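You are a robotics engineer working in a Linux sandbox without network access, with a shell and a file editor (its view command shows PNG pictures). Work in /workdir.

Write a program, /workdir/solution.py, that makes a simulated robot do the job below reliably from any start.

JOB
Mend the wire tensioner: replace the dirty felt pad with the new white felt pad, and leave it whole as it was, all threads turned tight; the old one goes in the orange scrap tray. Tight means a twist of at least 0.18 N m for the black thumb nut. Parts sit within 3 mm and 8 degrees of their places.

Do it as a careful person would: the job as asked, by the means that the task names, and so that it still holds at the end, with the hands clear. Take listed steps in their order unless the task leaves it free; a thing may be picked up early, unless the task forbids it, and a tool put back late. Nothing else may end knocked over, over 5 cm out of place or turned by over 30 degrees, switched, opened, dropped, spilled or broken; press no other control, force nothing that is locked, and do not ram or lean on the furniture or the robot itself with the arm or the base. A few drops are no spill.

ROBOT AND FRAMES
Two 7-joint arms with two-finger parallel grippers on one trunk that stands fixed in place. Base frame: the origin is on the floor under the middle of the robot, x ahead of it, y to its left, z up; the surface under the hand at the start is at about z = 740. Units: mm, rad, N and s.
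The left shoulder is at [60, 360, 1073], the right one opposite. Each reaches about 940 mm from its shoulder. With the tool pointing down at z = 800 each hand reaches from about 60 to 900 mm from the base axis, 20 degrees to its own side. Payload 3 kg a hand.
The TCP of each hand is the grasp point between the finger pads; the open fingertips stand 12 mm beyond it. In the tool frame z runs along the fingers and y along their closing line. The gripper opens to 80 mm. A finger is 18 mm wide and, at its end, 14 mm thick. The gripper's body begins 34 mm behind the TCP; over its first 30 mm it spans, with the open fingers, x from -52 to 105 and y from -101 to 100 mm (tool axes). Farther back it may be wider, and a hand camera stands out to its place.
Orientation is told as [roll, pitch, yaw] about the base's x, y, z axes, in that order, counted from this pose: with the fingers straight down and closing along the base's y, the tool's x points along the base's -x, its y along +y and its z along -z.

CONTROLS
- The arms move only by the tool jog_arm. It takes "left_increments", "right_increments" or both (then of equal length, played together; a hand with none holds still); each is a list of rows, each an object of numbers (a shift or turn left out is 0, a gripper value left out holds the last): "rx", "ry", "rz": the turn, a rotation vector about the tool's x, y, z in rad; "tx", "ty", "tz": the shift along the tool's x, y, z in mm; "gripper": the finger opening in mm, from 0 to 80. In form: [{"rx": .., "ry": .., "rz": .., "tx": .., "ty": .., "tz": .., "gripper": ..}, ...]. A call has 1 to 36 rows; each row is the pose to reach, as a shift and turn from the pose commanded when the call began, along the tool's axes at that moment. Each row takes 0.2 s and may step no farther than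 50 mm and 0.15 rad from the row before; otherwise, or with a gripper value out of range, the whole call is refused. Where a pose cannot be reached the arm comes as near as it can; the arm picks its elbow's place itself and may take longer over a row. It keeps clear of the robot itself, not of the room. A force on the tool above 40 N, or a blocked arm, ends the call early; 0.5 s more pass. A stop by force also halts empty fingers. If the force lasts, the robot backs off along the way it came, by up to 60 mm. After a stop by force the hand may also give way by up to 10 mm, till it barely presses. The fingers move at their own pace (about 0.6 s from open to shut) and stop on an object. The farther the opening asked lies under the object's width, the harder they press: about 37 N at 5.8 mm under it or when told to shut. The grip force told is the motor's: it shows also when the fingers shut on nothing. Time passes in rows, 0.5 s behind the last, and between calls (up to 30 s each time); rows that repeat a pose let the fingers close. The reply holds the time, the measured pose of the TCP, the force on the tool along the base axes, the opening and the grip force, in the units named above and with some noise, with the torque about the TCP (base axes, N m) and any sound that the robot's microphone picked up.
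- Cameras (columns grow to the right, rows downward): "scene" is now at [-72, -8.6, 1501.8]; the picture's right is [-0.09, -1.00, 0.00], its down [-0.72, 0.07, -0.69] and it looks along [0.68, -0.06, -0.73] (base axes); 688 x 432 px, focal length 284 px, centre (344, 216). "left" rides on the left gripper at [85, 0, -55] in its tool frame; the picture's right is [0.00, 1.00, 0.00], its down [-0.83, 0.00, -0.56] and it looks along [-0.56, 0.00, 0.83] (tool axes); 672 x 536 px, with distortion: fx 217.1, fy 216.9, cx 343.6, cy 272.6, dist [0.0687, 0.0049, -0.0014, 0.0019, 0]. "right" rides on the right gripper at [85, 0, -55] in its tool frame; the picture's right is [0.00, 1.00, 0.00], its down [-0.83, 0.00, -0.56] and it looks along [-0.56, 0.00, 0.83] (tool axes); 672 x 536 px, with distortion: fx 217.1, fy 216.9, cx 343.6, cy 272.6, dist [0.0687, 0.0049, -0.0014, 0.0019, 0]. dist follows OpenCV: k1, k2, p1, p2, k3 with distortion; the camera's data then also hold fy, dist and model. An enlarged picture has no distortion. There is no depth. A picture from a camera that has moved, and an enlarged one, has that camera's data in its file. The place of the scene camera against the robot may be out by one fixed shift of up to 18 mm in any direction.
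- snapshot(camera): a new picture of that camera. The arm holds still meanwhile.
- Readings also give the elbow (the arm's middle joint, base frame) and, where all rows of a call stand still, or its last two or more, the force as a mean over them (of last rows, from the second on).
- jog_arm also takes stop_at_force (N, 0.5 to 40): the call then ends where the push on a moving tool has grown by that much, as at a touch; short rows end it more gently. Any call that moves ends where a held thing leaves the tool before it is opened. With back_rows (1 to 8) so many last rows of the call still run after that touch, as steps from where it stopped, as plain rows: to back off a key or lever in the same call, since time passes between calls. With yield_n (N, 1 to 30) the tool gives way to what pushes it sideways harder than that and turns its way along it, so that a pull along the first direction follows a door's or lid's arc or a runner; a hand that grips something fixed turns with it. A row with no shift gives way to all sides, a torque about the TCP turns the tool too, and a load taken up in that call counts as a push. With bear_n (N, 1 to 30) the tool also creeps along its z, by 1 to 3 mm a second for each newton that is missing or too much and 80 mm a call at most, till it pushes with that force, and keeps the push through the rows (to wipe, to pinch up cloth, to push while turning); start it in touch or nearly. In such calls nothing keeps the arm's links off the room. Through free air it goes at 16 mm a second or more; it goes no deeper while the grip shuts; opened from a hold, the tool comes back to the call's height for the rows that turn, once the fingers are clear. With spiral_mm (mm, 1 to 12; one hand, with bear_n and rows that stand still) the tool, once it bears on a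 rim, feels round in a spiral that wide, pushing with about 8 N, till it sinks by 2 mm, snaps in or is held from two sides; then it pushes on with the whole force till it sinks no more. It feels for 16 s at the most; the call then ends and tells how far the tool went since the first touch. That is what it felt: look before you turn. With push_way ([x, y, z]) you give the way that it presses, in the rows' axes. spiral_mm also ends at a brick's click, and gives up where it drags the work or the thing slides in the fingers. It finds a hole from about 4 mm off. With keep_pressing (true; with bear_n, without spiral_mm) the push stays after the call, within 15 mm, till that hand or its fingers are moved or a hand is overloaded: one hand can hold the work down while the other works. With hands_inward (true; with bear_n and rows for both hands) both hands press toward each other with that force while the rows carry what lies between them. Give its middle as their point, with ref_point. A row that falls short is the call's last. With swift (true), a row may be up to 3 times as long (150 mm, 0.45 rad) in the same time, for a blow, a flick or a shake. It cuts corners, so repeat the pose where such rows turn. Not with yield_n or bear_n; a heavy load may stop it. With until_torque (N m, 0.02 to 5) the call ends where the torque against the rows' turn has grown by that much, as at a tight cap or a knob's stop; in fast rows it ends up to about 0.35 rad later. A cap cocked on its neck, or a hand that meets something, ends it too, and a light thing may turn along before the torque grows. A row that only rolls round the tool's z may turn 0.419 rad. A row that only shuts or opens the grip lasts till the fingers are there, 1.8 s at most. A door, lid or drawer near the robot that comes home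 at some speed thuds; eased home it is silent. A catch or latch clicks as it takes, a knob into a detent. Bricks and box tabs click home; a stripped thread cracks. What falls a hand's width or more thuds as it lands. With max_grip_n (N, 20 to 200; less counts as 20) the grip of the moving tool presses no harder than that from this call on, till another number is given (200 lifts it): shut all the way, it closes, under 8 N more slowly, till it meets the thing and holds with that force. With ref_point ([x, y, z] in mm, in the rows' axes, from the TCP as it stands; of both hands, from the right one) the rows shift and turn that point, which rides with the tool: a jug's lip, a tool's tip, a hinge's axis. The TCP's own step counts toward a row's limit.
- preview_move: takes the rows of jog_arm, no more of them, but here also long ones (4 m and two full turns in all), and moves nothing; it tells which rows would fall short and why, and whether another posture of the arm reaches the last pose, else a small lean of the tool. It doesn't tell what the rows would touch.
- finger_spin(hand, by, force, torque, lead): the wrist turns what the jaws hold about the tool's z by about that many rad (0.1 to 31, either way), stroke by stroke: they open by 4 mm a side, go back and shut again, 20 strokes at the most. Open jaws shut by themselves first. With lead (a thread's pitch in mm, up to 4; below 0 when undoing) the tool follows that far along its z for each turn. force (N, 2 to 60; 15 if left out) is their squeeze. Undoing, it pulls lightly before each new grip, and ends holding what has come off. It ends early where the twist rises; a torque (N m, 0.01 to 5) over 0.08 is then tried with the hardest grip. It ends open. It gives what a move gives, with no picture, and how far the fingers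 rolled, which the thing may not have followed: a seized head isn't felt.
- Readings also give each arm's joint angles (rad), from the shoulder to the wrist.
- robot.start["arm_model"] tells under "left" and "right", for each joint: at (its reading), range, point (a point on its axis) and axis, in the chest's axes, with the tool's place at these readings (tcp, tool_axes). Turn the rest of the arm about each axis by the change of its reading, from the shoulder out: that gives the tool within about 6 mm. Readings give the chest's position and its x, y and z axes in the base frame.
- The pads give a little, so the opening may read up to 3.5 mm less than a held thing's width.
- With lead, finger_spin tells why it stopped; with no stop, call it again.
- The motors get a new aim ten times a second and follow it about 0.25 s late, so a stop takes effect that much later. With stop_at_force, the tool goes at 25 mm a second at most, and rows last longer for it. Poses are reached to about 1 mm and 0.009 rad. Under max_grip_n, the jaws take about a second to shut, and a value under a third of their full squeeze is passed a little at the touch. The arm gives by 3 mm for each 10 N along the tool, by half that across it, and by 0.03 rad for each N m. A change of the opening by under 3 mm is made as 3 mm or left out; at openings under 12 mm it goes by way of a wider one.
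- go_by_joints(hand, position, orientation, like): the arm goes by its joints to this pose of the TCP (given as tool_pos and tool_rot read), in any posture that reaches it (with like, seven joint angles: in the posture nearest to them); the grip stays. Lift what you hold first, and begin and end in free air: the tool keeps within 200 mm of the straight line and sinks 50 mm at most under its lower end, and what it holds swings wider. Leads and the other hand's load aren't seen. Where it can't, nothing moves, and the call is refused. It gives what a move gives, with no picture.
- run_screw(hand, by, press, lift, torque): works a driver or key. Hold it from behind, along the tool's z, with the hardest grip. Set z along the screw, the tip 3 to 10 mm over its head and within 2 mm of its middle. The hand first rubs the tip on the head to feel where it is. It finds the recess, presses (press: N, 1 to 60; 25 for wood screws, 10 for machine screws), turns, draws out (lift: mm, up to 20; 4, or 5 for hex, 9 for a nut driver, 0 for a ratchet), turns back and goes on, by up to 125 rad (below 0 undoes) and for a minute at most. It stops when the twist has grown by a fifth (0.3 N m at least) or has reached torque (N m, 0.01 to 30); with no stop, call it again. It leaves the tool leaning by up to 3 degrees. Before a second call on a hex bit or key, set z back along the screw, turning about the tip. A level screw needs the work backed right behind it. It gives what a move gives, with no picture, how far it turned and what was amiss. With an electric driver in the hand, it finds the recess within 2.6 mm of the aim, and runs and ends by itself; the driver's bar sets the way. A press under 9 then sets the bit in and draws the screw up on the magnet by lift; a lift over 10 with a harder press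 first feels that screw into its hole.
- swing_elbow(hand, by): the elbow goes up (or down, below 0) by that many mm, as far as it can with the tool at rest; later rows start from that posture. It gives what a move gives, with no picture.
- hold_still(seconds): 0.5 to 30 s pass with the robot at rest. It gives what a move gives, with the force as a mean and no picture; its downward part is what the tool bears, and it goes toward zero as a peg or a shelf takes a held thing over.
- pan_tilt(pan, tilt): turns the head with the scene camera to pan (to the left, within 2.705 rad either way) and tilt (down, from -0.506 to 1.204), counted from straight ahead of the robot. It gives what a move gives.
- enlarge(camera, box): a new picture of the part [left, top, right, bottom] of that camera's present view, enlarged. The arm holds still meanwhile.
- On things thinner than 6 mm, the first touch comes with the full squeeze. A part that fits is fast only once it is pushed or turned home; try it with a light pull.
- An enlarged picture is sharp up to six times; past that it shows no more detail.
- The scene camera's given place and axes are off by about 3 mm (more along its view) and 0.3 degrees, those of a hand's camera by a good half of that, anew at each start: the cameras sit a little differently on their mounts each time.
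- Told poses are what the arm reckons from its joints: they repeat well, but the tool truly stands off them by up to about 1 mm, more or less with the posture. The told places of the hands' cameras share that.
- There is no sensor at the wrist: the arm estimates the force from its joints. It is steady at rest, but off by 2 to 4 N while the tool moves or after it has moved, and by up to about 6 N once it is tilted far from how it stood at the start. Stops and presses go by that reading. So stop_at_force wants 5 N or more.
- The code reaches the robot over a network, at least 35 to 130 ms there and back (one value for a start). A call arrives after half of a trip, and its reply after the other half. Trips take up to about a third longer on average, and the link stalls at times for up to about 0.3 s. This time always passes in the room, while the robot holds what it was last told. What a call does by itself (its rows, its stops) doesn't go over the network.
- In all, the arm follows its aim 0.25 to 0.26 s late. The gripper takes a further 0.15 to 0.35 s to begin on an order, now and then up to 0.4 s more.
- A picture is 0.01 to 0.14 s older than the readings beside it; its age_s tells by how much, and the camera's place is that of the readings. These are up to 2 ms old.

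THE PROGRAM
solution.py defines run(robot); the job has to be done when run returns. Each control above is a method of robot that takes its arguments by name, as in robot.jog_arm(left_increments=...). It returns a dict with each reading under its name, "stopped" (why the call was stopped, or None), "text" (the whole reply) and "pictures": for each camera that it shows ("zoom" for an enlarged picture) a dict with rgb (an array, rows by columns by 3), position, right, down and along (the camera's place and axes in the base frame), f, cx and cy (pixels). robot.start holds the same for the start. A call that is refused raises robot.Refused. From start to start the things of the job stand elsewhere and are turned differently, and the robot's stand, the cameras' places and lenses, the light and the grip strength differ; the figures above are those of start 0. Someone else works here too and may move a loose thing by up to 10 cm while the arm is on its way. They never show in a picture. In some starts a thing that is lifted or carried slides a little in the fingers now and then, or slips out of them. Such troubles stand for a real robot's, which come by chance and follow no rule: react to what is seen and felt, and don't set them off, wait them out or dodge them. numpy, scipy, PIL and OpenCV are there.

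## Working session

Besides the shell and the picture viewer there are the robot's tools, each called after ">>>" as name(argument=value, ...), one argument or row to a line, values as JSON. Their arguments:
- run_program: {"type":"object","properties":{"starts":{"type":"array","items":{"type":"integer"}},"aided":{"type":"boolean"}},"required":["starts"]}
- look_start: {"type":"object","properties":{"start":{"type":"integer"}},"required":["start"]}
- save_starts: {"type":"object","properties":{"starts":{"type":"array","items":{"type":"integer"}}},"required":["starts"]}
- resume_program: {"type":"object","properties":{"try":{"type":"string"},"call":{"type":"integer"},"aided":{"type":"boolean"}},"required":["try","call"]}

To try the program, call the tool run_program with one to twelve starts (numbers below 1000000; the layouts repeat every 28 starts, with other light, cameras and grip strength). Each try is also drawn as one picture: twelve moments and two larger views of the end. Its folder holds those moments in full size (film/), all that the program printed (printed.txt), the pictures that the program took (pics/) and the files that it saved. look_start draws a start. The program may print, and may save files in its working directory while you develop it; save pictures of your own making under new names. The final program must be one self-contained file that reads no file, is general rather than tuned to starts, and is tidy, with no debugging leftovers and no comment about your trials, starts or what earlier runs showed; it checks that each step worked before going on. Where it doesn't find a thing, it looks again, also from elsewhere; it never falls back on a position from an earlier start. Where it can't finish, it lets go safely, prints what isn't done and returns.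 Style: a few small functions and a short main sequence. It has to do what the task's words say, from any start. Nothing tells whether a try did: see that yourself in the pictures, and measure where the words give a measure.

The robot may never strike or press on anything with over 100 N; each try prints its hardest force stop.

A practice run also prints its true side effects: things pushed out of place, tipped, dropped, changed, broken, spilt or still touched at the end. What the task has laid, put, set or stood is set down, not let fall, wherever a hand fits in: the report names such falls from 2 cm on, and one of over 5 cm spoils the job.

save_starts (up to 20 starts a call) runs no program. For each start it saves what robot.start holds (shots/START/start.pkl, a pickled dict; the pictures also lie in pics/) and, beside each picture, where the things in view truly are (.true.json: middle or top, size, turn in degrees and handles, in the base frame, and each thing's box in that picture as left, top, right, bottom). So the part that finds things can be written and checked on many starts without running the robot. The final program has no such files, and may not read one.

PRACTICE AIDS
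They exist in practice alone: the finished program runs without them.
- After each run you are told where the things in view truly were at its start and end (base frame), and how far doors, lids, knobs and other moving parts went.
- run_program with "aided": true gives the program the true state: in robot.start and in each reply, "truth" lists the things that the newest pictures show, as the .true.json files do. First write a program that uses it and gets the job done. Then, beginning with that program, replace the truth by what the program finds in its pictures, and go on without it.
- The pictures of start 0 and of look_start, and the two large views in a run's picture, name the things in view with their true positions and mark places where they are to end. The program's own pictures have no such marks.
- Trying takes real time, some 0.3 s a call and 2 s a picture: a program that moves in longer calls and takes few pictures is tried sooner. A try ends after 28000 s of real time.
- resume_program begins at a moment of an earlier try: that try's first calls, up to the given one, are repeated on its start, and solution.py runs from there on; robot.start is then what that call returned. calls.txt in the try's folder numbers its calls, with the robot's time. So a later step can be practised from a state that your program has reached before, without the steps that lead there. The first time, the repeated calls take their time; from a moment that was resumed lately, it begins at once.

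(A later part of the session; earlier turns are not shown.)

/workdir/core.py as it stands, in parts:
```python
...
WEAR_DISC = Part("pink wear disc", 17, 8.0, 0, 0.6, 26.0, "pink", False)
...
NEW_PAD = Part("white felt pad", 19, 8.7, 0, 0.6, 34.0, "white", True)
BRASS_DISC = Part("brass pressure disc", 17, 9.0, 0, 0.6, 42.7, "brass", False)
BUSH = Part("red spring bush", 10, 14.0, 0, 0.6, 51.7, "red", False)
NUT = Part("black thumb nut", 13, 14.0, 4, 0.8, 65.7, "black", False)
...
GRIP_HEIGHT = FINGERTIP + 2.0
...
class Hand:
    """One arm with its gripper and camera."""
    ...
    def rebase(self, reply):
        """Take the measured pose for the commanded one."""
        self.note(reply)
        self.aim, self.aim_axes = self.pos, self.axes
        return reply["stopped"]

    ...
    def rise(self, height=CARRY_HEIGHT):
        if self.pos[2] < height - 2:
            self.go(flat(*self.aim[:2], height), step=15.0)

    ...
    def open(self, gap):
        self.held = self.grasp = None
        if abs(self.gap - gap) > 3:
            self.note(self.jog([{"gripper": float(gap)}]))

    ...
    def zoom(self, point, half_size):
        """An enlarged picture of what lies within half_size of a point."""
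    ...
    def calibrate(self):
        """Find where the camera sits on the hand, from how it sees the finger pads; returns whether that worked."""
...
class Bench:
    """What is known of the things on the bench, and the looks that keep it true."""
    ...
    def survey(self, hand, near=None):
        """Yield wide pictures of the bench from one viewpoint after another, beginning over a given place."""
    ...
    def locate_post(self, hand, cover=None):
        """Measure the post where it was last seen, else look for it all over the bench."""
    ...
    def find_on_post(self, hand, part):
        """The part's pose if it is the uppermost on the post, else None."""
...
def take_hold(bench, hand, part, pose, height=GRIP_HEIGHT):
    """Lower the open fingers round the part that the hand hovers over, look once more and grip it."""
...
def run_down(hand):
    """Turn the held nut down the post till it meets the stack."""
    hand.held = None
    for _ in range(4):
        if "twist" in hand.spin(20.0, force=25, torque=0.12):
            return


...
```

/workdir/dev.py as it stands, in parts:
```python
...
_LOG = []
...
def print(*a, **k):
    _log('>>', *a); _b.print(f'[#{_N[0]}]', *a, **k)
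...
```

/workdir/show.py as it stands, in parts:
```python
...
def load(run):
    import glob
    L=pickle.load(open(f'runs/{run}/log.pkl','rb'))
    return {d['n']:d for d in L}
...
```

>>> run_program(
  starts=[126,128,130,131,133,135,136,137,138,139,145,149],
  aided=false,
)

```text
start 126: the program ran to its end; ended at 691 s after 219 calls; force stops 0; side effects: none; picture: runs/031_start126/film.png
truly, at the start (base frame, mm): tensioner plate middle [547.0, 29.0, 777.0], turned -73.0 degrees; pink wear disc middle [535.0, 67.0, 770.0], turned -73.0 degrees; white felt pad middle [603.0, 279.0, 750.0], turned -90.0 degrees; brass pressure disc middle [535.0, 67.0, 787.0], turned -73.0 degrees; red spring bush middle [535.0, 67.0, 799.0], turned -73.0 degrees; large wire pulley middle [570.0, 7.0, 774.0], turned -73.0 degrees; small wire pulley middle [551.0, -46.0, 774.0], turned -73.0 degrees; black thumb nut middle [535.0, 67.0, 813.0], turned -73.0 degrees; blue axle cap middle [570.0, 7.0, 788.0], turned -73.0 degrees; blue axle cap middle [551.0, -46.0, 788.0], turned -73.0 degrees; dirty felt pad middle [535.0, 67.0, 778.0], turned -73.0 degrees; orange scrap tray top [644.0, -196.0, 744.0], turned -91.0 degrees; orange scrap tray middle [644.0, -196.0, 751.0], turned -91.0 degrees; spares board middle [603.0, 279.0, 743.0], turned -90.0 degrees; blue work t-shirt middle [868.0, -341.0, 786.0], its own corners (two of the hem, then the upper outer ends) [[967.0, -384.0, 742.0], [935.0, -366.0, 741.0], [965.0, -302.0, 770.0], [965.0, -316.0, 744.0]], the middle of its top edge [810.0, -319.0, 818.0], 12% lying open; tensioner leaflet middle [866.0, 49.0, 873.0], turned -93.0 degrees
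truly, at the end (base frame, mm): tensioner plate middle [546.0, 30.0, 777.0], turned -73.0 degrees; pink wear disc middle [535.0, 68.0, 770.0], turned -73.0 degrees; white felt pad middle [535.0, 68.0, 778.0], turned -119.0 degrees; brass pressure disc middle [535.0, 68.0, 787.0], turned -70.0 degrees; red spring bush middle [535.0, 68.0, 799.0], turned -73.0 degrees; large wire pulley middle [570.0, 8.0, 774.0], turned -73.0 degrees; small wire pulley middle [551.0, -45.0, 774.0], turned -73.0 degrees; black thumb nut middle [534.0, 68.0, 813.0], turned -94.0 degrees; blue axle cap middle [570.0, 8.0, 788.0], turned -73.0 degrees; blue axle cap middle [551.0, -45.0, 788.0], turned -73.0 degrees; dirty felt pad middle [645.0, -196.0, 748.0], turned -42.0 degrees; orange scrap tray top [645.0, -196.0, 744.0], turned -91.0 degrees; spares board middle [603.0, 279.0, 743.0], turned -90.0 degrees; orange scrap tray middle [645.0, -196.0, 751.0], turned -91.0 degrees; blue work t-shirt middle [868.0, -341.0, 786.0], its own corners (two of the hem, then the upper outer ends) [[967.0, -384.0, 742.0], [935.0, -366.0, 741.0], [965.0, -302.0, 770.0], [965.0, -316.0, 744.0]], the middle of its top edge [810.0, -319.0, 818.0], 12% lying open
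The tensioner is mended.

start 128: the program ran to its end; ended at 726 s after 238 calls; force stops 0; side effects: none; picture: runs/031_start128/film.png
truly, at the start (base frame, mm): tensioner plate middle [635.0, 35.0, 777.0], turned -71.0 degrees; pink wear disc middle [622.0, 72.0, 770.0], turned -71.0 degrees; white felt pad middle [685.0, 261.0, 750.0], turned -90.0 degrees; brass pressure disc middle [622.0, 72.0, 787.0], turned -71.0 degrees; red spring bush middle [622.0, 72.0, 799.0], turned -71.0 degrees; large wire pulley middle [659.0, 13.0, 774.0], turned -71.0 degrees; small wire pulley middle [641.0, -40.0, 774.0], turned -71.0 degrees; black thumb nut middle [622.0, 72.0, 813.0], turned -71.0 degrees; blue axle cap middle [659.0, 13.0, 788.0], turned -71.0 degrees; blue axle cap middle [641.0, -40.0, 788.0], turned -71.0 degrees; dirty felt pad middle [622.0, 72.0, 778.0], turned -71.0 degrees; orange scrap tray top [672.0, -287.0, 744.0], turned -76.0 degrees; spares board middle [685.0, 261.0, 743.0], turned -90.0 degrees; orange scrap tray middle [672.0, -287.0, 751.0], turned -76.0 degrees
truly, at the end (base frame, mm): tensioner plate middle [634.0, 35.0, 777.0], turned -71.0 degrees; pink wear disc middle [621.0, 73.0, 770.0], turned -71.0 degrees; white felt pad middle [621.0, 72.0, 778.0], turned -120.0 degrees; brass pressure disc middle [621.0, 73.0, 787.0], turned -71.0 degrees; red spring bush middle [621.0, 72.0, 799.0], turned -48.0 degrees; large wire pulley middle [658.0, 14.0, 774.0], turned -71.0 degrees; small wire pulley middle [641.0, -40.0, 774.0], turned -71.0 degrees; black thumb nut middle [621.0, 73.0, 813.0], turned -100.0 degrees; blue axle cap middle [658.0, 14.0, 788.0], turned -71.0 degrees; blue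 axle cap middle [641.0, -40.0, 788.0], turned -71.0 degrees; dirty felt pad middle [673.0, -288.0, 748.0], turned -39.0 degrees; orange scrap tray top [672.0, -287.0, 744.0], turned -76.0 degrees; spares board middle [685.0, 261.0, 743.0], turned -90.0 degrees; orange scrap tray middle [672.0, -287.0, 751.0], turned -76.0 degrees
The tensioner is mended.

start 130: the program ran to its end; ended at 690 s after 217 calls; force stops 0; side effects: none; picture: runs/031_start130/film.png
truly, at the start (base frame, mm): tensioner plate middle [611.0, -30.0, 777.0], turned -51.0 degrees; pink wear disc middle [586.0, 1.0, 770.0], turned -51.0 degrees; white felt pad middle [593.0, 215.0, 750.0], turned -83.0 degrees; brass pressure disc middle [586.0, 1.0, 787.0], turned -51.0 degrees; red spring bush middle [586.0, 1.0, 799.0], turned -51.0 degrees; large wire pulley middle [641.0, -42.0, 774.0], turned -51.0 degrees; small wire pulley middle [642.0, -98.0, 774.0], turned -51.0 degrees; black thumb nut middle [586.0, 1.0, 813.0], turned -51.0 degrees; blue axle cap middle [641.0, -42.0, 788.0], turned -51.0 degrees; blue axle cap middle [642.0, -98.0, 788.0], turned -51.0 degrees; dirty felt pad middle [586.0, 1.0, 778.0], turned -51.0 degrees; orange scrap tray top [606.0, -267.0, 744.0], turned -115.0 degrees; spares board middle [593.0, 215.0, 743.0], turned -83.0 degrees; orange scrap tray middle [606.0, -267.0, 751.0], turned -115.0 degrees; tensioner leaflet middle [865.0, -38.0, 873.0], turned -92.0 degrees; blue work t-shirt middle [869.0, -391.0, 786.0], its own corners (two of the hem, then the upper outer ends) [[967.0, -434.0, 742.0], [935.0, -416.0, 741.0], [966.0, -351.0, 770.0], [965.0, -366.0, 744.0]], the middle of its top edge [810.0, -369.0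, 818.0], 12% lying open
truly, at the end (base frame, mm): tensioner plate middle [610.0, -30.0, 777.0], turned -51.0 degrees; pink wear disc middle [585.0, 1.0, 770.0], turned -50.0 degrees; white felt pad middle [585.0, 1.0, 778.0], turned -89.0 degrees; brass pressure disc middle [585.0, 1.0, 787.0], turned -51.0 degrees; red spring bush middle [585.0, 1.0, 799.0], turned -51.0 degrees; large wire pulley middle [640.0, -42.0, 774.0], turned -51.0 degrees; small wire pulley middle [642.0, -98.0, 774.0], turned -51.0 degrees; black thumb nut middle [585.0, 1.0, 813.0], turned -77.0 degrees; blue axle cap middle [640.0, -42.0, 788.0], turned -51.0 degrees; blue axle cap middle [642.0, -98.0, 788.0], turned -51.0 degrees; dirty felt pad middle [608.0, -267.0, 748.0], turned -43.0 degrees; orange scrap tray top [606.0, -267.0, 744.0], turned -115.0 degrees; spares board middle [593.0, 215.0, 743.0], turned -83.0 degrees; orange scrap tray middle [606.0, -267.0, 751.0], turned -115.0 degrees; blue work t-shirt middle [869.0, -391.0, 786.0], its own corners (two of the hem, then the upper outer ends) [[967.0, -434.0, 742.0], [935.0, -416.0, 741.0], [966.0, -351.0, 770.0], [965.0, -366.0, 744.0]], the middle of its top edge [810.0, -369.0, 818.0], 12% lying open
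The tensioner is mended.

start 131: the program ran to its end; ended at 701 s after 228 calls; force stops 0; side effects: none; picture: runs/031_start131/film.png
truly, at the start (base frame, mm): tensioner plate middle [551.0, -20.0, 777.0], turned -129.0 degrees; pink wear disc middle [576.0, 11.0, 770.0], turned -129.0 degrees; white felt pad middle [621.0, 309.0, 750.0], turned -90.0 degrees; brass pressure disc middle [576.0, 11.0, 787.0], turned -129.0 degrees; red spring bush middle [576.0, 11.0, 799.0], turned -129.0 degrees; large wire pulley middle [545.0, -52.0, 774.0], turned -129.0 degrees; small wire pulley middle [491.0, -65.0, 774.0], turned -129.0 degrees; black thumb nut middle [576.0, 11.0, 813.0], turned -129.0 degrees; blue axle cap middle [545.0, -52.0, 788.0], turned -129.0 degrees; blue axle cap middle [491.0, -65.0, 788.0], turned -129.0 degrees; dirty felt pad middle [576.0, 11.0, 778.0], turned -129.0 degrees; orange scrap tray top [642.0, -249.0, 744.0], turned -76.0 degrees; orange scrap tray middle [642.0, -249.0, 751.0], turned -76.0 degrees; blue work t-shirt middle [868.0, -341.0, 786.0], its own corners (two of the hem, then the upper outer ends) [[967.0, -384.0, 742.0], [935.0, -366.0, 741.0], [965.0, -302.0, 770.0], [965.0, -316.0, 744.0]], the middle of its top edge [810.0, -319.0, 818.0], 12% lying open; spares board middle [621.0, 309.0, 743.0], turned -90.0 degrees
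truly, at the end (base frame, mm): tensioner plate middle [551.0, -20.0, 777.0], turned -129.0 degrees; pink wear disc middle [576.0, 11.0, 770.0], turned -129.0 degrees; white felt pad middle [576.0, 11.0, 778.0], turned -82.0 degrees; brass pressure disc middle [576.0, 11.0, 787.0], turned -130.0 degrees; red spring bush middle [576.0, 11.0, 799.0], turned -130.0 degrees; large wire pulley middle [545.0, -51.0, 774.0], turned -129.0 degrees; small wire pulley middle [491.0, -65.0, 774.0], turned -129.0 degrees; black thumb nut middle [576.0, 12.0, 813.0], turned -175.0 degrees; blue axle cap middle [545.0, -51.0, 788.0], turned -129.0 degrees; blue axle cap middle [491.0, -65.0, 788.0], turned -129.0 degrees; dirty felt pad middle [644.0, -249.0, 748.0], turned -137.0 degrees; orange scrap tray top [641.0, -249.0, 744.0], turned -76.0 degrees; spares board middle [621.0, 309.0, 743.0], turned -90.0 degrees; orange scrap tray middle [641.0, -249.0, 751.0], turned -76.0 degrees; blue work t-shirt middle [868.0, -341.0, 786.0], its own corners (two of the hem, then the upper outer ends) [[967.0, -384.0, 742.0], [935.0, -366.0, 741.0], [965.0, -302.0, 770.0], [965.0, -316.0, 744.0]], the middle of its top edge [810.0, -319.0, 818.0], 12% lying open
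The tensioner is mended.

start 133: the program ran to its end; ended at 703 s after 216 calls; force stops 0; side effects: none; picture: runs/031_start133/film.png
truly, at the start (base frame, mm): tensioner plate middle [636.0, 9.0, 777.0], turned -65.0 degrees; pink wear disc middle [619.0, 45.0, 770.0], turned -65.0 degrees; white felt pad middle [713.0, 297.0, 750.0], turned -99.0 degrees; brass pressure disc middle [619.0, 45.0, 787.0], turned -65.0 degrees; red spring bush middle [619.0, 45.0, 799.0], turned -65.0 degrees; large wire pulley middle [662.0, -10.0, 774.0], turned -65.0 degrees; small wire pulley middle [650.0, -65.0, 774.0], turned -65.0 degrees; black thumb nut middle [619.0, 45.0, 813.0], turned -65.0 degrees; blue axle cap middle [662.0, -10.0, 788.0], turned -65.0 degrees; blue axle cap middle [650.0, -65.0, 788.0], turned -65.0 degrees; dirty felt pad middle [619.0, 45.0, 778.0], turned -65.0 degrees; orange scrap tray top [690.0, -199.0, 744.0], turned -87.0 degrees; spares board middle [713.0, 297.0, 743.0], turned -99.0 degrees; orange scrap tray middle [690.0, -199.0, 751.0], turned -87.0 degrees
truly, at the end (base frame, mm): tensioner plate middle [635.0, 9.0, 777.0], turned -65.0 degrees; pink wear disc middle [619.0, 46.0, 770.0], turned -65.0 degrees; white felt pad middle [619.0, 45.0, 778.0], turned -122.0 degrees; brass pressure disc middle [619.0, 45.0, 787.0], turned -65.0 degrees; red spring bush middle [619.0, 45.0, 799.0], turned -65.0 degrees; large wire pulley middle [661.0, -9.0, 774.0], turned -65.0 degrees; small wire pulley middle [650.0, -64.0, 774.0], turned -65.0 degrees; black thumb nut middle [618.0, 45.0, 813.0], turned -93.0 degrees; blue axle cap middle [662.0, -9.0, 788.0], turned -65.0 degrees; blue axle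 cap middle [650.0, -65.0, 788.0], turned -65.0 degrees; dirty felt pad middle [692.0, -199.0, 748.0], turned -40.0 degrees; orange scrap tray top [691.0, -199.0, 744.0], turned -87.0 degrees; spares board middle [713.0, 297.0, 743.0], turned -99.0 degrees; orange scrap tray middle [691.0, -199.0, 751.0], turned -87.0 degrees
The tensioner is mended.

start 135: the program ran to its end; ended at 722 s after 230 calls; force stops 0; side effects: none; picture: runs/031_start135/film.png
truly, at the start (base frame, mm): tensioner plate middle [552.0, -31.0, 777.0], turned -54.0 degrees; pink wear disc middle [529.0, 1.0, 770.0], turned -54.0 degrees; white felt pad middle [597.0, 183.0, 750.0], turned -97.0 degrees; brass pressure disc middle [529.0, 1.0, 787.0], turned -54.0 degrees; red spring bush middle [529.0, 1.0, 799.0], turned -54.0 degrees; large wire pulley middle [582.0, -44.0, 774.0], turned -54.0 degrees; small wire pulley middle [581.0, -100.0, 774.0], turned -54.0 degrees; black thumb nut middle [529.0, 1.0, 813.0], turned -54.0 degrees; blue axle cap middle [582.0, -44.0, 788.0], turned -54.0 degrees; blue axle cap middle [581.0, -100.0, 788.0], turned -54.0 degrees; dirty felt pad middle [529.0, 1.0, 778.0], turned -54.0 degrees; orange scrap tray top [627.0, -326.0, 744.0], turned -95.0 degrees; spares board middle [597.0, 183.0, 743.0], turned -97.0 degrees; orange scrap tray middle [627.0, -326.0, 751.0], turned -95.0 degrees; tensioner leaflet middle [871.0, -50.0, 873.0], turned -89.0 degrees
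truly, at the end (base frame, mm): tensioner plate middle [552.0, -31.0, 777.0], turned -54.0 degrees; pink wear disc middle [528.0, 1.0, 770.0], turned -53.0 degrees; white felt pad middle [529.0, 1.0, 778.0], turned -113.0 degrees; brass pressure disc middle [528.0, 1.0, 787.0], turned -53.0 degrees; red spring bush middle [528.0, 1.0, 799.0], turned -49.0 degrees; large wire pulley middle [581.0, -44.0, 774.0], turned -54.0 degrees; small wire pulley middle [581.0, -100.0, 774.0], turned -54.0 degrees; black thumb nut middle [528.0, 1.0, 813.0], turned -81.0 degrees; blue axle cap middle [582.0, -44.0, 788.0], turned -54.0 degrees; blue axle cap middle [581.0, -100.0, 788.0], turned -54.0 degrees; dirty felt pad middle [631.0, -326.0, 748.0], turned -37.0 degrees; orange scrap tray top [627.0, -326.0, 744.0], turned -95.0 degrees; orange scrap tray middle [627.0, -326.0, 751.0], turned -95.0 degrees; spares board middle [597.0, 183.0, 743.0], turned -97.0 degrees; blue work t-shirt middle [868.0, -441.0, 786.0], its own corners (two of the hem, then the upper outer ends) [[967.0, -484.0, 742.0], [935.0, -466.0, 741.0], [965.0, -402.0, 770.0], [965.0, -416.0, 744.0]], the middle of its top edge [810.0, -419.0, 818.0], 12% lying open
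The tensioner is mended.

start 136: the program ran to its end; ended at 702 s after 234 calls; force stops 0; side effects: none; picture: runs/031_start136/film.png
truly, at the start (base frame, mm): tensioner plate middle [459.0, -180.0, 777.0], turned -97.0 degrees; pink wear disc middle [464.0, -140.0, 770.0], turned -97.0 degrees; white felt pad middle [600.0, 280.0, 750.0], turned -90.0 degrees; brass pressure disc middle [464.0, -140.0, 787.0], turned -97.0 degrees; red spring bush middle [464.0, -140.0, 799.0], turned -97.0 degrees; large wire pulley middle [472.0, -210.0, 774.0], turned -97.0 degrees; small wire pulley middle [432.0, -250.0, 774.0], turned -97.0 degrees; black thumb nut middle [464.0, -140.0, 813.0], turned -97.0 degrees; blue axle cap middle [472.0, -210.0, 788.0], turned -97.0 degrees; blue axle cap middle [432.0, -250.0, 788.0], turned -97.0 degrees; dirty felt pad middle [464.0, -140.0, 778.0], turned -97.0 degrees; orange scrap tray top [620.0, -226.0, 744.0], turned -126.0 degrees; spares board middle [600.0, 280.0, 743.0], turned -90.0 degrees; tensioner leaflet middle [853.0, 65.0, 873.0], turned -94.0 degrees; orange scrap tray middle [620.0, -226.0, 751.0], turned -126.0 degrees
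truly, at the end (base frame, mm): tensioner plate middle [459.0, -179.0, 777.0], turned -97.0 degrees; pink wear disc middle [464.0, -140.0, 770.0], turned -97.0 degrees; white felt pad middle [464.0, -140.0, 778.0], turned -45.0 degrees; brass pressure disc middle [464.0, -140.0, 787.0], turned -83.0 degrees; red spring bush middle [464.0, -140.0, 799.0], turned -97.0 degrees; large wire pulley middle [471.0, -209.0, 774.0], turned -97.0 degrees; small wire pulley middle [432.0, -249.0, 774.0], turned -97.0 degrees; black thumb nut middle [464.0, -140.0, 813.0], turned -137.0 degrees; blue axle cap middle [471.0, -209.0, 788.0], turned -97.0 degrees; blue axle cap middle [432.0, -250.0, 788.0], turned -97.0 degrees; dirty felt pad middle [624.0, -228.0, 748.0], turned -143.0 degrees; orange scrap tray top [620.0, -226.0, 744.0], turned -126.0 degrees; spares board middle [600.0, 280.0, 743.0], turned -90.0 degrees; orange scrap tray middle [620.0, -226.0, 751.0], turned -126.0 degrees; blue work t-shirt middle [868.0, -341.0, 786.0], its own corners (two of the hem, then the upper outer ends) [[967.0, -384.0, 742.0], [935.0, -366.0, 741.0], [965.0, -302.0, 770.0], [965.0, -316.0, 744.0]], the middle of its top edge [810.0, -319.0, 818.0], 12% lying open
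Setback: the brass pressure disc is not in the left hand
The tensioner is mended.

start 137: the program ran to its end; ended at 713 s after 218 calls; force stops 0; side effects: none; picture: runs/031_start137/film.png
truly, at the start (base frame, mm): tensioner plate middle [619.0, 76.0, 777.0], turned -57.0 degrees; pink wear disc middle [597.0, 110.0, 770.0], turned -57.0 degrees; white felt pad middle [636.0, 359.0, 750.0], turned -86.0 degrees; brass pressure disc middle [597.0, 110.0, 787.0], turned -57.0 degrees; red spring bush middle [597.0, 110.0, 799.0], turned -57.0 degrees; large wire pulley middle [648.0, 62.0, 774.0], turned -57.0 degrees; small wire pulley middle [645.0, 5.0, 774.0], turned -57.0 degrees; black thumb nut middle [597.0, 110.0, 813.0], turned -57.0 degrees; blue axle cap middle [648.0, 62.0, 788.0], turned -57.0 degrees; blue axle cap middle [645.0, 5.0, 788.0], turned -57.0 degrees; dirty felt pad middle [597.0, 110.0, 778.0], turned -57.0 degrees; orange scrap tray top [684.0, -197.0, 744.0], turned -93.0 degrees; spares board middle [636.0, 359.0, 743.0], turned -86.0 degrees; orange scrap tray middle [684.0, -197.0, 751.0], turned -93.0 degrees
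truly, at the end (base frame, mm): tensioner plate middle [618.0, 76.0, 777.0], turned -56.0 degrees; pink wear disc middle [596.0, 109.0, 770.0], turned -56.0 degrees; white felt pad middle [596.0, 109.0, 778.0], turned -100.0 degrees; brass pressure disc middle [596.0, 109.0, 787.0], turned -56.0 degrees; red spring bush middle [596.0, 109.0, 799.0], turned -38.0 degrees; large wire pulley middle [647.0, 61.0, 774.0], turned -56.0 degrees; small wire pulley middle [644.0, 5.0, 774.0], turned -56.0 degrees; black thumb nut middle [596.0, 109.0, 813.0], turned -79.0 degrees; blue axle cap middle [647.0, 62.0, 788.0], turned -56.0 degrees; blue axle cap middle [644.0, 5.0, 788.0], turned -56.0 degrees; dirty felt pad middle [688.0, -196.0, 748.0], turned -30.0 degrees; orange scrap tray top [685.0, -196.0, 744.0], turned -93.0 degrees; spares board middle [636.0, 359.0, 743.0], turned -86.0 degrees; orange scrap tray middle [685.0, -196.0, 751.0], turned -93.0 degrees
The tensioner is mended.

start 138: the program ran to its end; ended at 692 s after 218 calls; force stops 0; side effects: none; picture: runs/031_start138/film.png
truly, at the start (base frame, mm): tensioner plate middle [705.0, -83.0, 777.0], turned -50.0 degrees; pink wear disc middle [679.0, -52.0, 770.0], turned -50.0 degrees; white felt pad middle [719.0, 193.0, 750.0], turned -89.0 degrees; brass pressure disc middle [679.0, -52.0, 787.0], turned -50.0 degrees; red spring bush middle [679.0, -52.0, 799.0], turned -50.0 degrees; large wire pulley middle [735.0, -94.0, 774.0], turned -50.0 degrees; small wire pulley middle [738.0, -150.0, 774.0], turned -50.0 degrees; black thumb nut middle [679.0, -52.0, 813.0], turned -50.0 degrees; blue axle cap middle [735.0, -94.0, 788.0], turned -50.0 degrees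; blue axle cap middle [738.0, -150.0, 788.0], turned -50.0 degrees; dirty felt pad middle [679.0, -52.0, 778.0], turned -50.0 degrees; orange scrap tray top [709.0, -319.0, 744.0], turned -73.0 degrees; spares board middle [719.0, 193.0, 743.0], turned -89.0 degrees; orange scrap tray middle [709.0, -319.0, 751.0], turned -73.0 degrees
truly, at the end (base frame, mm): tensioner plate middle [704.0, -83.0, 777.0], turned -49.0 degrees; pink wear disc middle [678.0, -53.0, 770.0], turned -46.0 degrees; white felt pad middle [678.0, -53.0, 778.0], turned -96.0 degrees; brass pressure disc middle [678.0, -53.0, 787.0], turned -49.0 degrees; red spring bush middle [678.0, -53.0, 799.0], turned -49.0 degrees; large wire pulley middle [734.0, -94.0, 774.0], turned -49.0 degrees; small wire pulley middle [738.0, -150.0, 774.0], turned -49.0 degrees; black thumb nut middle [678.0, -53.0, 813.0], turned -79.0 degrees; blue axle cap middle [734.0, -94.0, 788.0], turned -49.0 degrees; blue axle cap middle [738.0, -150.0, 788.0], turned -49.0 degrees; dirty felt pad middle [711.0, -322.0, 748.0], turned -35.0 degrees; orange scrap tray top [709.0, -319.0, 744.0], turned -73.0 degrees; spares board middle [719.0, 193.0, 743.0], turned -89.0 degrees; orange scrap tray middle [709.0, -319.0, 751.0], turned -73.0 degrees
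The tensioner is mended.

start 139: the program ran to its end; ended at 701 s after 224 calls; force stops 0; side effects: none; picture: runs/031_start139/film.png
truly, at the start (base frame, mm): tensioner plate middle [722.0, -16.0, 777.0], turned -97.0 degrees; pink wear disc middle [727.0, 24.0, 770.0], turned -97.0 degrees; white felt pad middle [665.0, 302.0, 750.0], turned -89.0 degrees; brass pressure disc middle [727.0, 24.0, 787.0], turned -97.0 degrees; red spring bush middle [727.0, 24.0, 799.0], turned -97.0 degrees; large wire pulley middle [734.0, -45.0, 774.0], turned -97.0 degrees; small wire pulley middle [695.0, -86.0, 774.0], turned -97.0 degrees; black thumb nut middle [727.0, 24.0, 813.0], turned -97.0 degrees; blue axle cap middle [734.0, -45.0, 788.0], turned -97.0 degrees; blue axle cap middle [695.0, -86.0, 788.0], turned -97.0 degrees; dirty felt pad middle [727.0, 24.0, 778.0], turned -97.0 degrees; orange scrap tray top [651.0, -230.0, 744.0], turned -71.0 degrees; orange scrap tray middle [651.0, -230.0, 751.0], turned -71.0 degrees; spares board middle [665.0, 302.0, 743.0], turned -89.0 degrees
truly, at the end (base frame, mm): tensioner plate middle [721.0, -15.0, 777.0], turned -97.0 degrees; pink wear disc middle [726.0, 24.0, 770.0], turned -97.0 degrees; white felt pad middle [726.0, 24.0, 778.0], turned -43.0 degrees; brass pressure disc middle [726.0, 24.0, 787.0], turned -100.0 degrees; red spring bush middle [726.0, 24.0, 799.0], turned -100.0 degrees; large wire pulley middle [734.0, -45.0, 774.0], turned -97.0 degrees; small wire pulley middle [695.0, -86.0, 774.0], turned -97.0 degrees; black thumb nut middle [726.0, 24.0, 813.0], turned -134.0 degrees; blue axle cap middle [734.0, -45.0, 788.0], turned -97.0 degrees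; blue axle cap middle [694.0, -86.0, 788.0], turned -97.0 degrees; dirty felt pad middle [654.0, -233.0, 748.0], turned -148.0 degrees; orange scrap tray top [651.0, -230.0, 744.0], turned -71.0 degrees; spares board middle [665.0, 302.0, 743.0], turned -89.0 degrees; orange scrap tray middle [651.0, -230.0, 751.0], turned -71.0 degrees
The tensioner is mended.

start 145: the program ran to its end; ended at 728 s after 231 calls; force stops 0; side effects: none; picture: runs/031_start145/film.png
truly, at the start (base frame, mm): tensioner plate middle [684.0, 51.0, 777.0], turned -51.0 degrees; pink wear disc middle [659.0, 82.0, 770.0], turned -51.0 degrees; white felt pad middle [722.0, 286.0, 750.0], turned -89.0 degrees; brass pressure disc middle [659.0, 82.0, 787.0], turned -51.0 degrees; red spring bush middle [659.0, 82.0, 799.0], turned -51.0 degrees; large wire pulley middle [714.0, 39.0, 774.0], turned -51.0 degrees; small wire pulley middle [716.0, -17.0, 774.0], turned -51.0 degrees; black thumb nut middle [659.0, 82.0, 813.0], turned -51.0 degrees; blue axle cap middle [714.0, 39.0, 788.0], turned -51.0 degrees; blue axle cap middle [716.0, -17.0, 788.0], turned -51.0 degrees; dirty felt pad middle [659.0, 82.0, 778.0], turned -51.0 degrees; orange scrap tray top [720.0, -235.0, 744.0], turned -76.0 degrees; orange scrap tray middle [720.0, -235.0, 751.0], turned -76.0 degrees; spares board middle [722.0, 286.0, 743.0], turned -89.0 degrees; tensioner leaflet middle [959.0, 24.0, 873.0], turned -88.0 degrees
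truly, at the end (base frame, mm): tensioner plate middle [683.0, 51.0, 777.0], turned -51.0 degrees; pink wear disc middle [659.0, 82.0, 770.0], turned -51.0 degrees; white felt pad middle [659.0, 82.0, 778.0], turned -82.0 degrees; brass pressure disc middle [658.0, 82.0, 787.0], turned -47.0 degrees; red spring bush middle [659.0, 82.0, 799.0], turned -51.0 degrees; large wire pulley middle [713.0, 39.0, 774.0], turned -51.0 degrees; small wire pulley middle [716.0, -17.0, 774.0], turned -51.0 degrees; black thumb nut middle [658.0, 82.0, 813.0], turned 99.0 degrees; blue axle cap middle [714.0, 39.0, 788.0], turned -51.0 degrees; blue axle cap middle [716.0, -17.0, 788.0], turned -51.0 degrees; dirty felt pad middle [720.0, -234.0, 748.0], turned -43.0 degrees; orange scrap tray top [720.0, -235.0, 744.0], turned -76.0 degrees; spares board middle [722.0, 286.0, 743.0], turned -89.0 degrees; orange scrap tray middle [720.0, -235.0, 751.0], turned -76.0 degrees
The tensioner is mended.

start 149: the program ran to its end; ended at 691 s after 217 calls; force stops 0; side effects: none; picture: runs/031_start149/film.png
truly, at the start (base frame, mm): tensioner plate middle [425.0, -86.0, 777.0], turned -137.0 degrees; pink wear disc middle [454.0, -59.0, 770.0], turned -137.0 degrees; white felt pad middle [659.0, 254.0, 750.0], turned -99.0 degrees; brass pressure disc middle [454.0, -59.0, 787.0], turned -137.0 degrees; red spring bush middle [454.0, -59.0, 799.0], turned -137.0 degrees; large wire pulley middle [415.0, -117.0, 774.0], turned -137.0 degrees; small wire pulley middle [359.0, -122.0, 774.0], turned -137.0 degrees; black thumb nut middle [454.0, -59.0, 813.0], turned -137.0 degrees; blue axle cap middle [415.0, -117.0, 788.0], turned -137.0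 degrees; blue axle cap middle [359.0, -122.0, 788.0], turned -137.0 degrees; dirty felt pad middle [454.0, -59.0, 778.0], turned -137.0 degrees; orange scrap tray top [684.0, -259.0, 744.0], turned -94.0 degrees; orange scrap tray middle [684.0, -259.0, 751.0], turned -94.0 degrees; spares board middle [659.0, 254.0, 743.0], turned -99.0 degrees
truly, at the end (base frame, mm): tensioner plate middle [425.0, -84.0, 777.0], turned -136.0 degrees; pink wear disc middle [454.0, -57.0, 770.0], turned -137.0 degrees; white felt pad middle [454.0, -57.0, 778.0], turned -92.0 degrees; brass pressure disc middle [454.0, -57.0, 787.0], turned -137.0 degrees; red spring bush middle [454.0, -57.0, 799.0], turned -137.0 degrees; large wire pulley middle [415.0, -115.0, 774.0], turned -136.0 degrees; small wire pulley middle [359.0, -122.0, 774.0], turned -136.0 degrees; black thumb nut middle [454.0, -57.0, 813.0], turned -177.0 degrees; blue axle cap middle [415.0, -115.0, 788.0], turned -136.0 degrees; blue axle cap middle [359.0, -122.0, 788.0], turned -136.0 degrees; dirty felt pad middle [687.0, -259.0, 748.0], turned -145.0 degrees; orange scrap tray top [685.0, -259.0, 744.0], turned -94.0 degrees; spares board middle [659.0, 254.0, 743.0], turned -99.0 degrees; orange scrap tray middle [685.0, -259.0, 751.0], turned -94.0 degrees
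The tensioner is mended.
```

```bash
cd /workdir; ls runs/031_start145; tail -32 runs/031_start145/calls.txt | cut -c1-230; echo; grep -n "finger_spin" runs/031_start126/calls.txt | cut -c1-200
```

```text
calls.txt
film
film.png
pics
printed.txt
solution.py
200 500.8 s jog_arm
201 501.9 s jog_arm
202 504.7 s jog_arm
203 504.8 s enlarge
204 506.6 s jog_arm
205 508.8 s jog_arm
206 510.4 s jog_arm
207 510.6 s enlarge
208 510.7 s enlarge
209 511.9 s jog_arm
210 514.1 s jog_arm
211 515.4 s jog_arm
212 516.6 s jog_arm
213 581.8 s finger_spin
214 645.1 s finger_spin
215 670.0 s finger_spin
216 671.4 s jog_arm
217 675.9 s jog_arm
218 676.0 s enlarge
219 677.2 s jog_arm
220 679.4 s jog_arm
221 679.6 s enlarge
222 680.6 s jog_arm
223 681.9 s jog_arm
224 695.9 s finger_spin
225 709.0 s finger_spin
226 721.4 s finger_spin
227 722.8 s jog_arm
228 724.3 s jog_arm
229 724.4 s enlarge
230 725.6 s jog_arm
231 728.4 s jog_arm

21:21 90.0 s finger_spin
22:22 164.7 s finger_spin
23:23 209.7 s finger_spin
201:201 545.7 s finger_spin
202:202 608.8 s finger_spin
203:203 633.7 s finger_spin
212:212 657.9 s finger_spin
213:213 671.0 s finger_spin
214:214 683.7 s finger_spin
```

```bash
cd /workdir; python3 - <<'E'
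import glob,pickle,re
for f in sorted(glob.glob('runs/029*/log.pkl')+glob.glob('runs/030*/log.pkl')):
    L=pickle.load(open(f,'rb'))
    def yaw(d):
        for t in d['truth'] or []:
            if t['name']=='black thumb nut': return t['yaw']
    ys=[(d['n'],d['who'],yaw(d),d.get('held')) for d in L if yaw(d) is not None]
    y0=ys[0][2]; w=lambda a:int((a+180)%360-180)
    held=[y for y in ys if y[1][1]=='measure_grasp' and y[3]=='black thumb nut'][-1]
    after=[y for y in ys if y[0]>held[0]]
    rolled=[float(x) for x in re.findall(r"spin<run_down.*rolled: ([-\d.]+)",open(f[:-3]+'txt').read())]
    print(f[5:-8],'offered',w(held[2]-y0),'snug',w(after[0][2]-y0),'final',w(after[-1][2]-y0),'| final-offered',w(after[-1][2]-held[2]),'rolled',round(sum(rolled),1))
E
```

```text
029_start23 offered 1 snug -17 final -37 | final-offered -38 rolled 37.4
029_start43 offered 8 snug 6 final -28 | final-offered -36 rolled 37.4
029_start45 offered 6 snug -43 final -72 | final-offered -78 rolled 37.8
029_start48 offered 6 snug 5 final -28 | final-offered -34 rolled 37.5
029_start49 offered 3 snug 2 final -34 | final-offered -37 rolled 37.4
029_start50 offered -10 snug -12 final -42 | final-offered -32 rolled 37.6
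029_start57 offered -6 snug -16 final -49 | final-offered -43 rolled 37.3
029_start62 offered 0 snug -3 final -39 | final-offered -39 rolled 37.4
030_start28 offered 6 snug -5 final -25 | final-offered -31 rolled 37.7
030_start30 offered 4 snug -2 final -23 | final-offered -27 rolled 37.4
030_start31 offered -6 snug -6 final -46 | final-offered -40 rolled 37.7
030_start32 offered 1 snug -4 final -30 | final-offered -31 rolled 37.6
030_start33 offered 3 snug 2 final -33 | final-offered -36 rolled 37.6
030_start35 offered 6 snug 4 final -31 | final-offered -37 rolled 37.5
030_start36 offered -18 snug -24 final -50 | final-offered -32 rolled 37.4
030_start37 offered -3 snug -2 final -33 | final-offered -30 rolled 37.5
030_start38 offered -6 snug -6 final -40 | final-offered -34 rolled 37.7
030_start39 offered 0 snug 1 final -34 | final-offered -34 rolled 37.6
030_start40 offered -5 snug -66 final -99 | final-offered -94 rolled 38.5
030_start41 offered 6 snug 4 final -29 | final-offered -35 rolled 37.4
```

```bash
cd /workdir; ls runs/031_start145/pics | grep png | tail -16 | tr '\n' ' '; python3 - <<'E'
import glob,json,cv2,numpy as np
fs=sorted(glob.glob('runs/031_start145/pics/*.png'))[-14:]
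ims=[]
for f in fs:
    j=json.load(open(f[:-3]+'json')); im=cv2.resize(cv2.imread(f),(300,240))
    r=j['right']; print(f[-14:],np.round(j['position']),'yaw',round(np.degrees(np.arctan2(-r[0],r[1]))))
    cv2.putText(im,f.split('/')[-1][:-4],(4,16),0,0.55,(255,0,255),2); ims.append(im)
ims+=[ims[0]*0]
cv2.imwrite('pics/m.png',np.vstack([np.hstack(ims[i:i+5]) for i in (0,5,10)]))
E
cp solution.py final_v1.py
cat > exp17.py <<'E'
def _core_run(robot):
    import pickle
    s0=pickle.load(open('/workdir/shots/5/start.pkl','rb'))
    r=robot.hold_still(seconds=0.5)
    robot.start=dict(s0,**{k:v for k,v in r.items() if k!='pictures'})
    bench, h = Bench(), Hand(robot,'left')
    bench.stack=[WEAR_DISC,NEW_PAD,BRASS_DISC,BUSH,NUT]
    any(h.calibrate() for _ in bench.survey(h)); bench.locate_post(h)
    pose = bench.find_on_post(h, NUT)
    def true():
        h.zoom(h.pos,60); T={t['name']:t for t in _LOG[-1]['truth']}
        return T['black thumb nut']['yaw']
    _b.print('nut foot over seat',round(pose.foot[2]-bench.post[2]-NUT.seat,2),'yaw',true())
    take_hold(bench, h, NUT, pose, GRIP_HEIGHT - 4); h.held=None
    for by,k in ((3.0,dict(force=25,torque=0.12)),(3.0,dict(force=60,torque=0.18)),(3.0,dict(force=60,torque=0.25))):
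        rep=robot.finger_spin(hand='left',by=by,lead=1.0,**k); h.rebase(rep)
        _b.print(k,rep['stopped'],[l for l in rep['text'].split('\n') if 'rolled' in l],'yaw',true())
    h.open(44); h.rise()
E
cat core.py dev.py exp17.py > solution.py
```

```text
179_zoom.png 183_zoom.png 184_zoom.png 193_zoom.png 196_zoom.png 200_zoom.png 204_zoom.png 205_zoom.png 217_zoom.png 220_zoom.png 224_zoom.png 229_zoom.png 230_zoom.png 242_zoom.png 246_zoom.png 255_zoom.png s/184_zoom.png [575.  93. 904.] yaw -7
s/193_zoom.png [576.  93. 906.] yaw -7
s/196_zoom.png [468. 149. 853.] yaw 0
s/200_zoom.png [468. 149. 808.] yaw 0
s/204_zoom.png [575.  92. 904.] yaw -7
s/205_zoom.png [575.  92. 904.] yaw -7
s/217_zoom.png [574.  93. 905.] yaw -8
s/220_zoom.png [463.  60. 855.] yaw 0
s/224_zoom.png [463.  59. 809.] yaw 0
s/229_zoom.png [575.  93. 906.] yaw -8
s/230_zoom.png [575.  93. 906.] yaw -8
s/242_zoom.png [575.  93. 904.] yaw -7
s/246_zoom.png [574.  93. 870.] yaw -7
s/255_zoom.png [575.  92. 905.] yaw -7
```

View /workdir/pics/m.png

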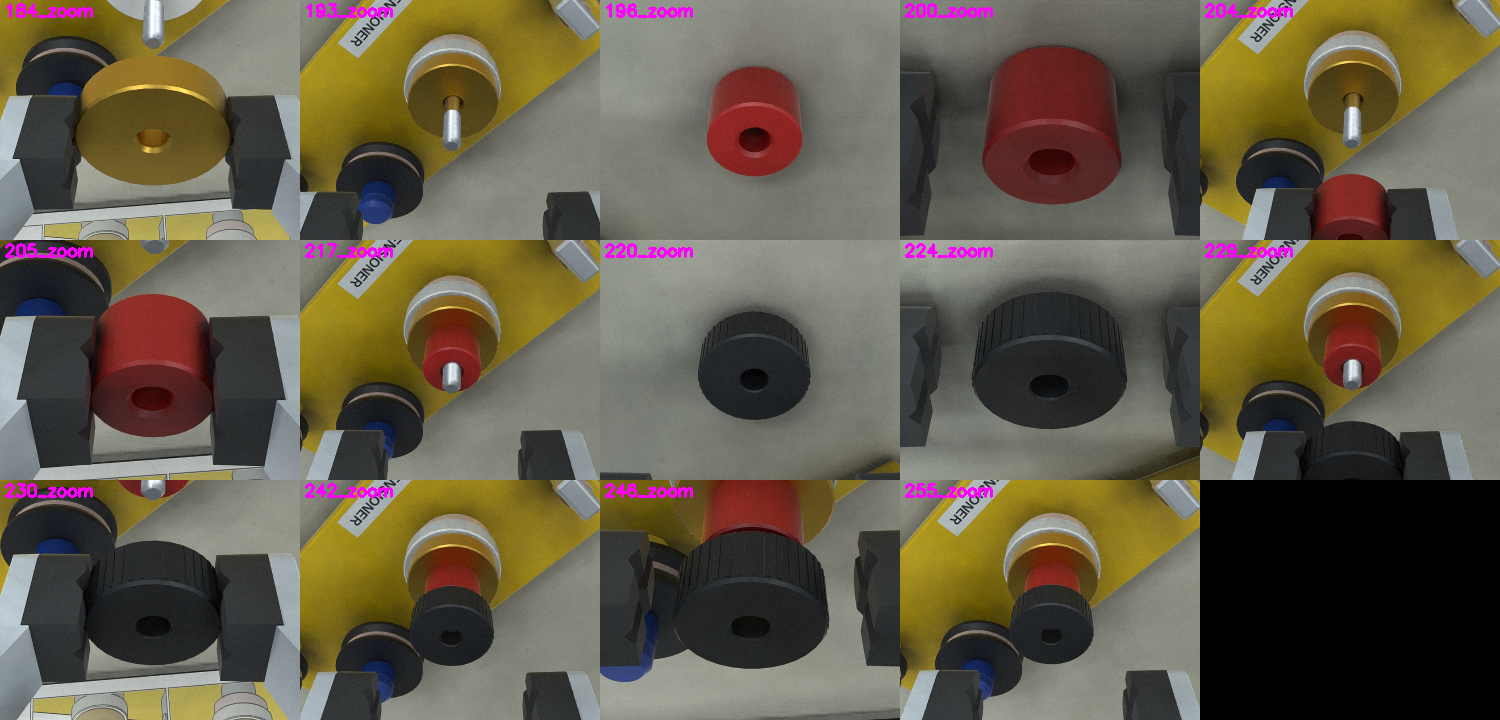

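>>> resume_program(
  try="runs/031_start145",
  call=231,
  aided=true,
)

```text
start 145: the program ran to its end; ended at 790 s after 27 calls; force stops 0; side effects: none; picture: runs/032_start145/film.png
truly, at the start (base frame, mm): tensioner plate middle [684.0, 51.0, 777.0], turned -51.0 degrees; pink wear disc middle [659.0, 82.0, 770.0], turned -51.0 degrees; white felt pad middle [722.0, 286.0, 750.0], turned -89.0 degrees; brass pressure disc middle [659.0, 82.0, 787.0], turned -51.0 degrees; red spring bush middle [659.0, 82.0, 799.0], turned -51.0 degrees; large wire pulley middle [714.0, 39.0, 774.0], turned -51.0 degrees; small wire pulley middle [716.0, -17.0, 774.0], turned -51.0 degrees; black thumb nut middle [659.0, 82.0, 813.0], turned -51.0 degrees; blue axle cap middle [714.0, 39.0, 788.0], turned -51.0 degrees; blue axle cap middle [716.0, -17.0, 788.0], turned -51.0 degrees; dirty felt pad middle [659.0, 82.0, 778.0], turned -51.0 degrees; orange scrap tray top [720.0, -235.0, 744.0], turned -76.0 degrees; orange scrap tray middle [720.0, -235.0, 751.0], turned -76.0 degrees; spares board middle [722.0, 286.0, 743.0], turned -89.0 degrees; tensioner leaflet middle [959.0, 24.0, 873.0], turned -88.0 degrees
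truly, at the end (base frame, mm): tensioner plate middle [683.0, 51.0, 777.0], turned -51.0 degrees; pink wear disc middle [659.0, 82.0, 770.0], turned -51.0 degrees; white felt pad middle [659.0, 82.0, 778.0], turned -82.0 degrees; brass pressure disc middle [658.0, 82.0, 787.0], turned -47.0 degrees; red spring bush middle [658.0, 82.0, 799.0], turned -51.0 degrees; large wire pulley middle [713.0, 39.0, 774.0], turned -51.0 degrees; small wire pulley middle [716.0, -17.0, 774.0], turned -51.0 degrees; black thumb nut middle [658.0, 82.0, 813.0], turned 98.0 degrees; blue axle cap middle [713.0, 39.0, 788.0], turned -51.0 degrees; blue axle cap middle [716.0, -17.0, 788.0], turned -51.0 degrees; dirty felt pad middle [720.0, -234.0, 748.0], turned -43.0 degrees; orange scrap tray top [720.0, -235.0, 744.0], turned -76.0 degrees; spares board middle [722.0, 286.0, 743.0], turned -89.0 degrees; tensioner leaflet middle [959.0, 24.0, 873.0], turned -88.0 degrees; orange scrap tray middle [720.0, -235.0, 751.0], turned -76.0 degrees
nut foot over seat 0.65 yaw 99.0
{'force': 25, 'torque': 0.12} the twist at the wrist rose to the torque asked for ['fingers rolled: 0.0'] yaw 99.0
{'force': 60, 'torque': 0.18} the twist at the wrist rose to the torque asked for ['fingers rolled: 0.0'] yaw 99.0
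{'force': 60, 'torque': 0.25} the twist at the wrist rose to the torque asked for ['fingers rolled: 0.349'] yaw 98.0
```

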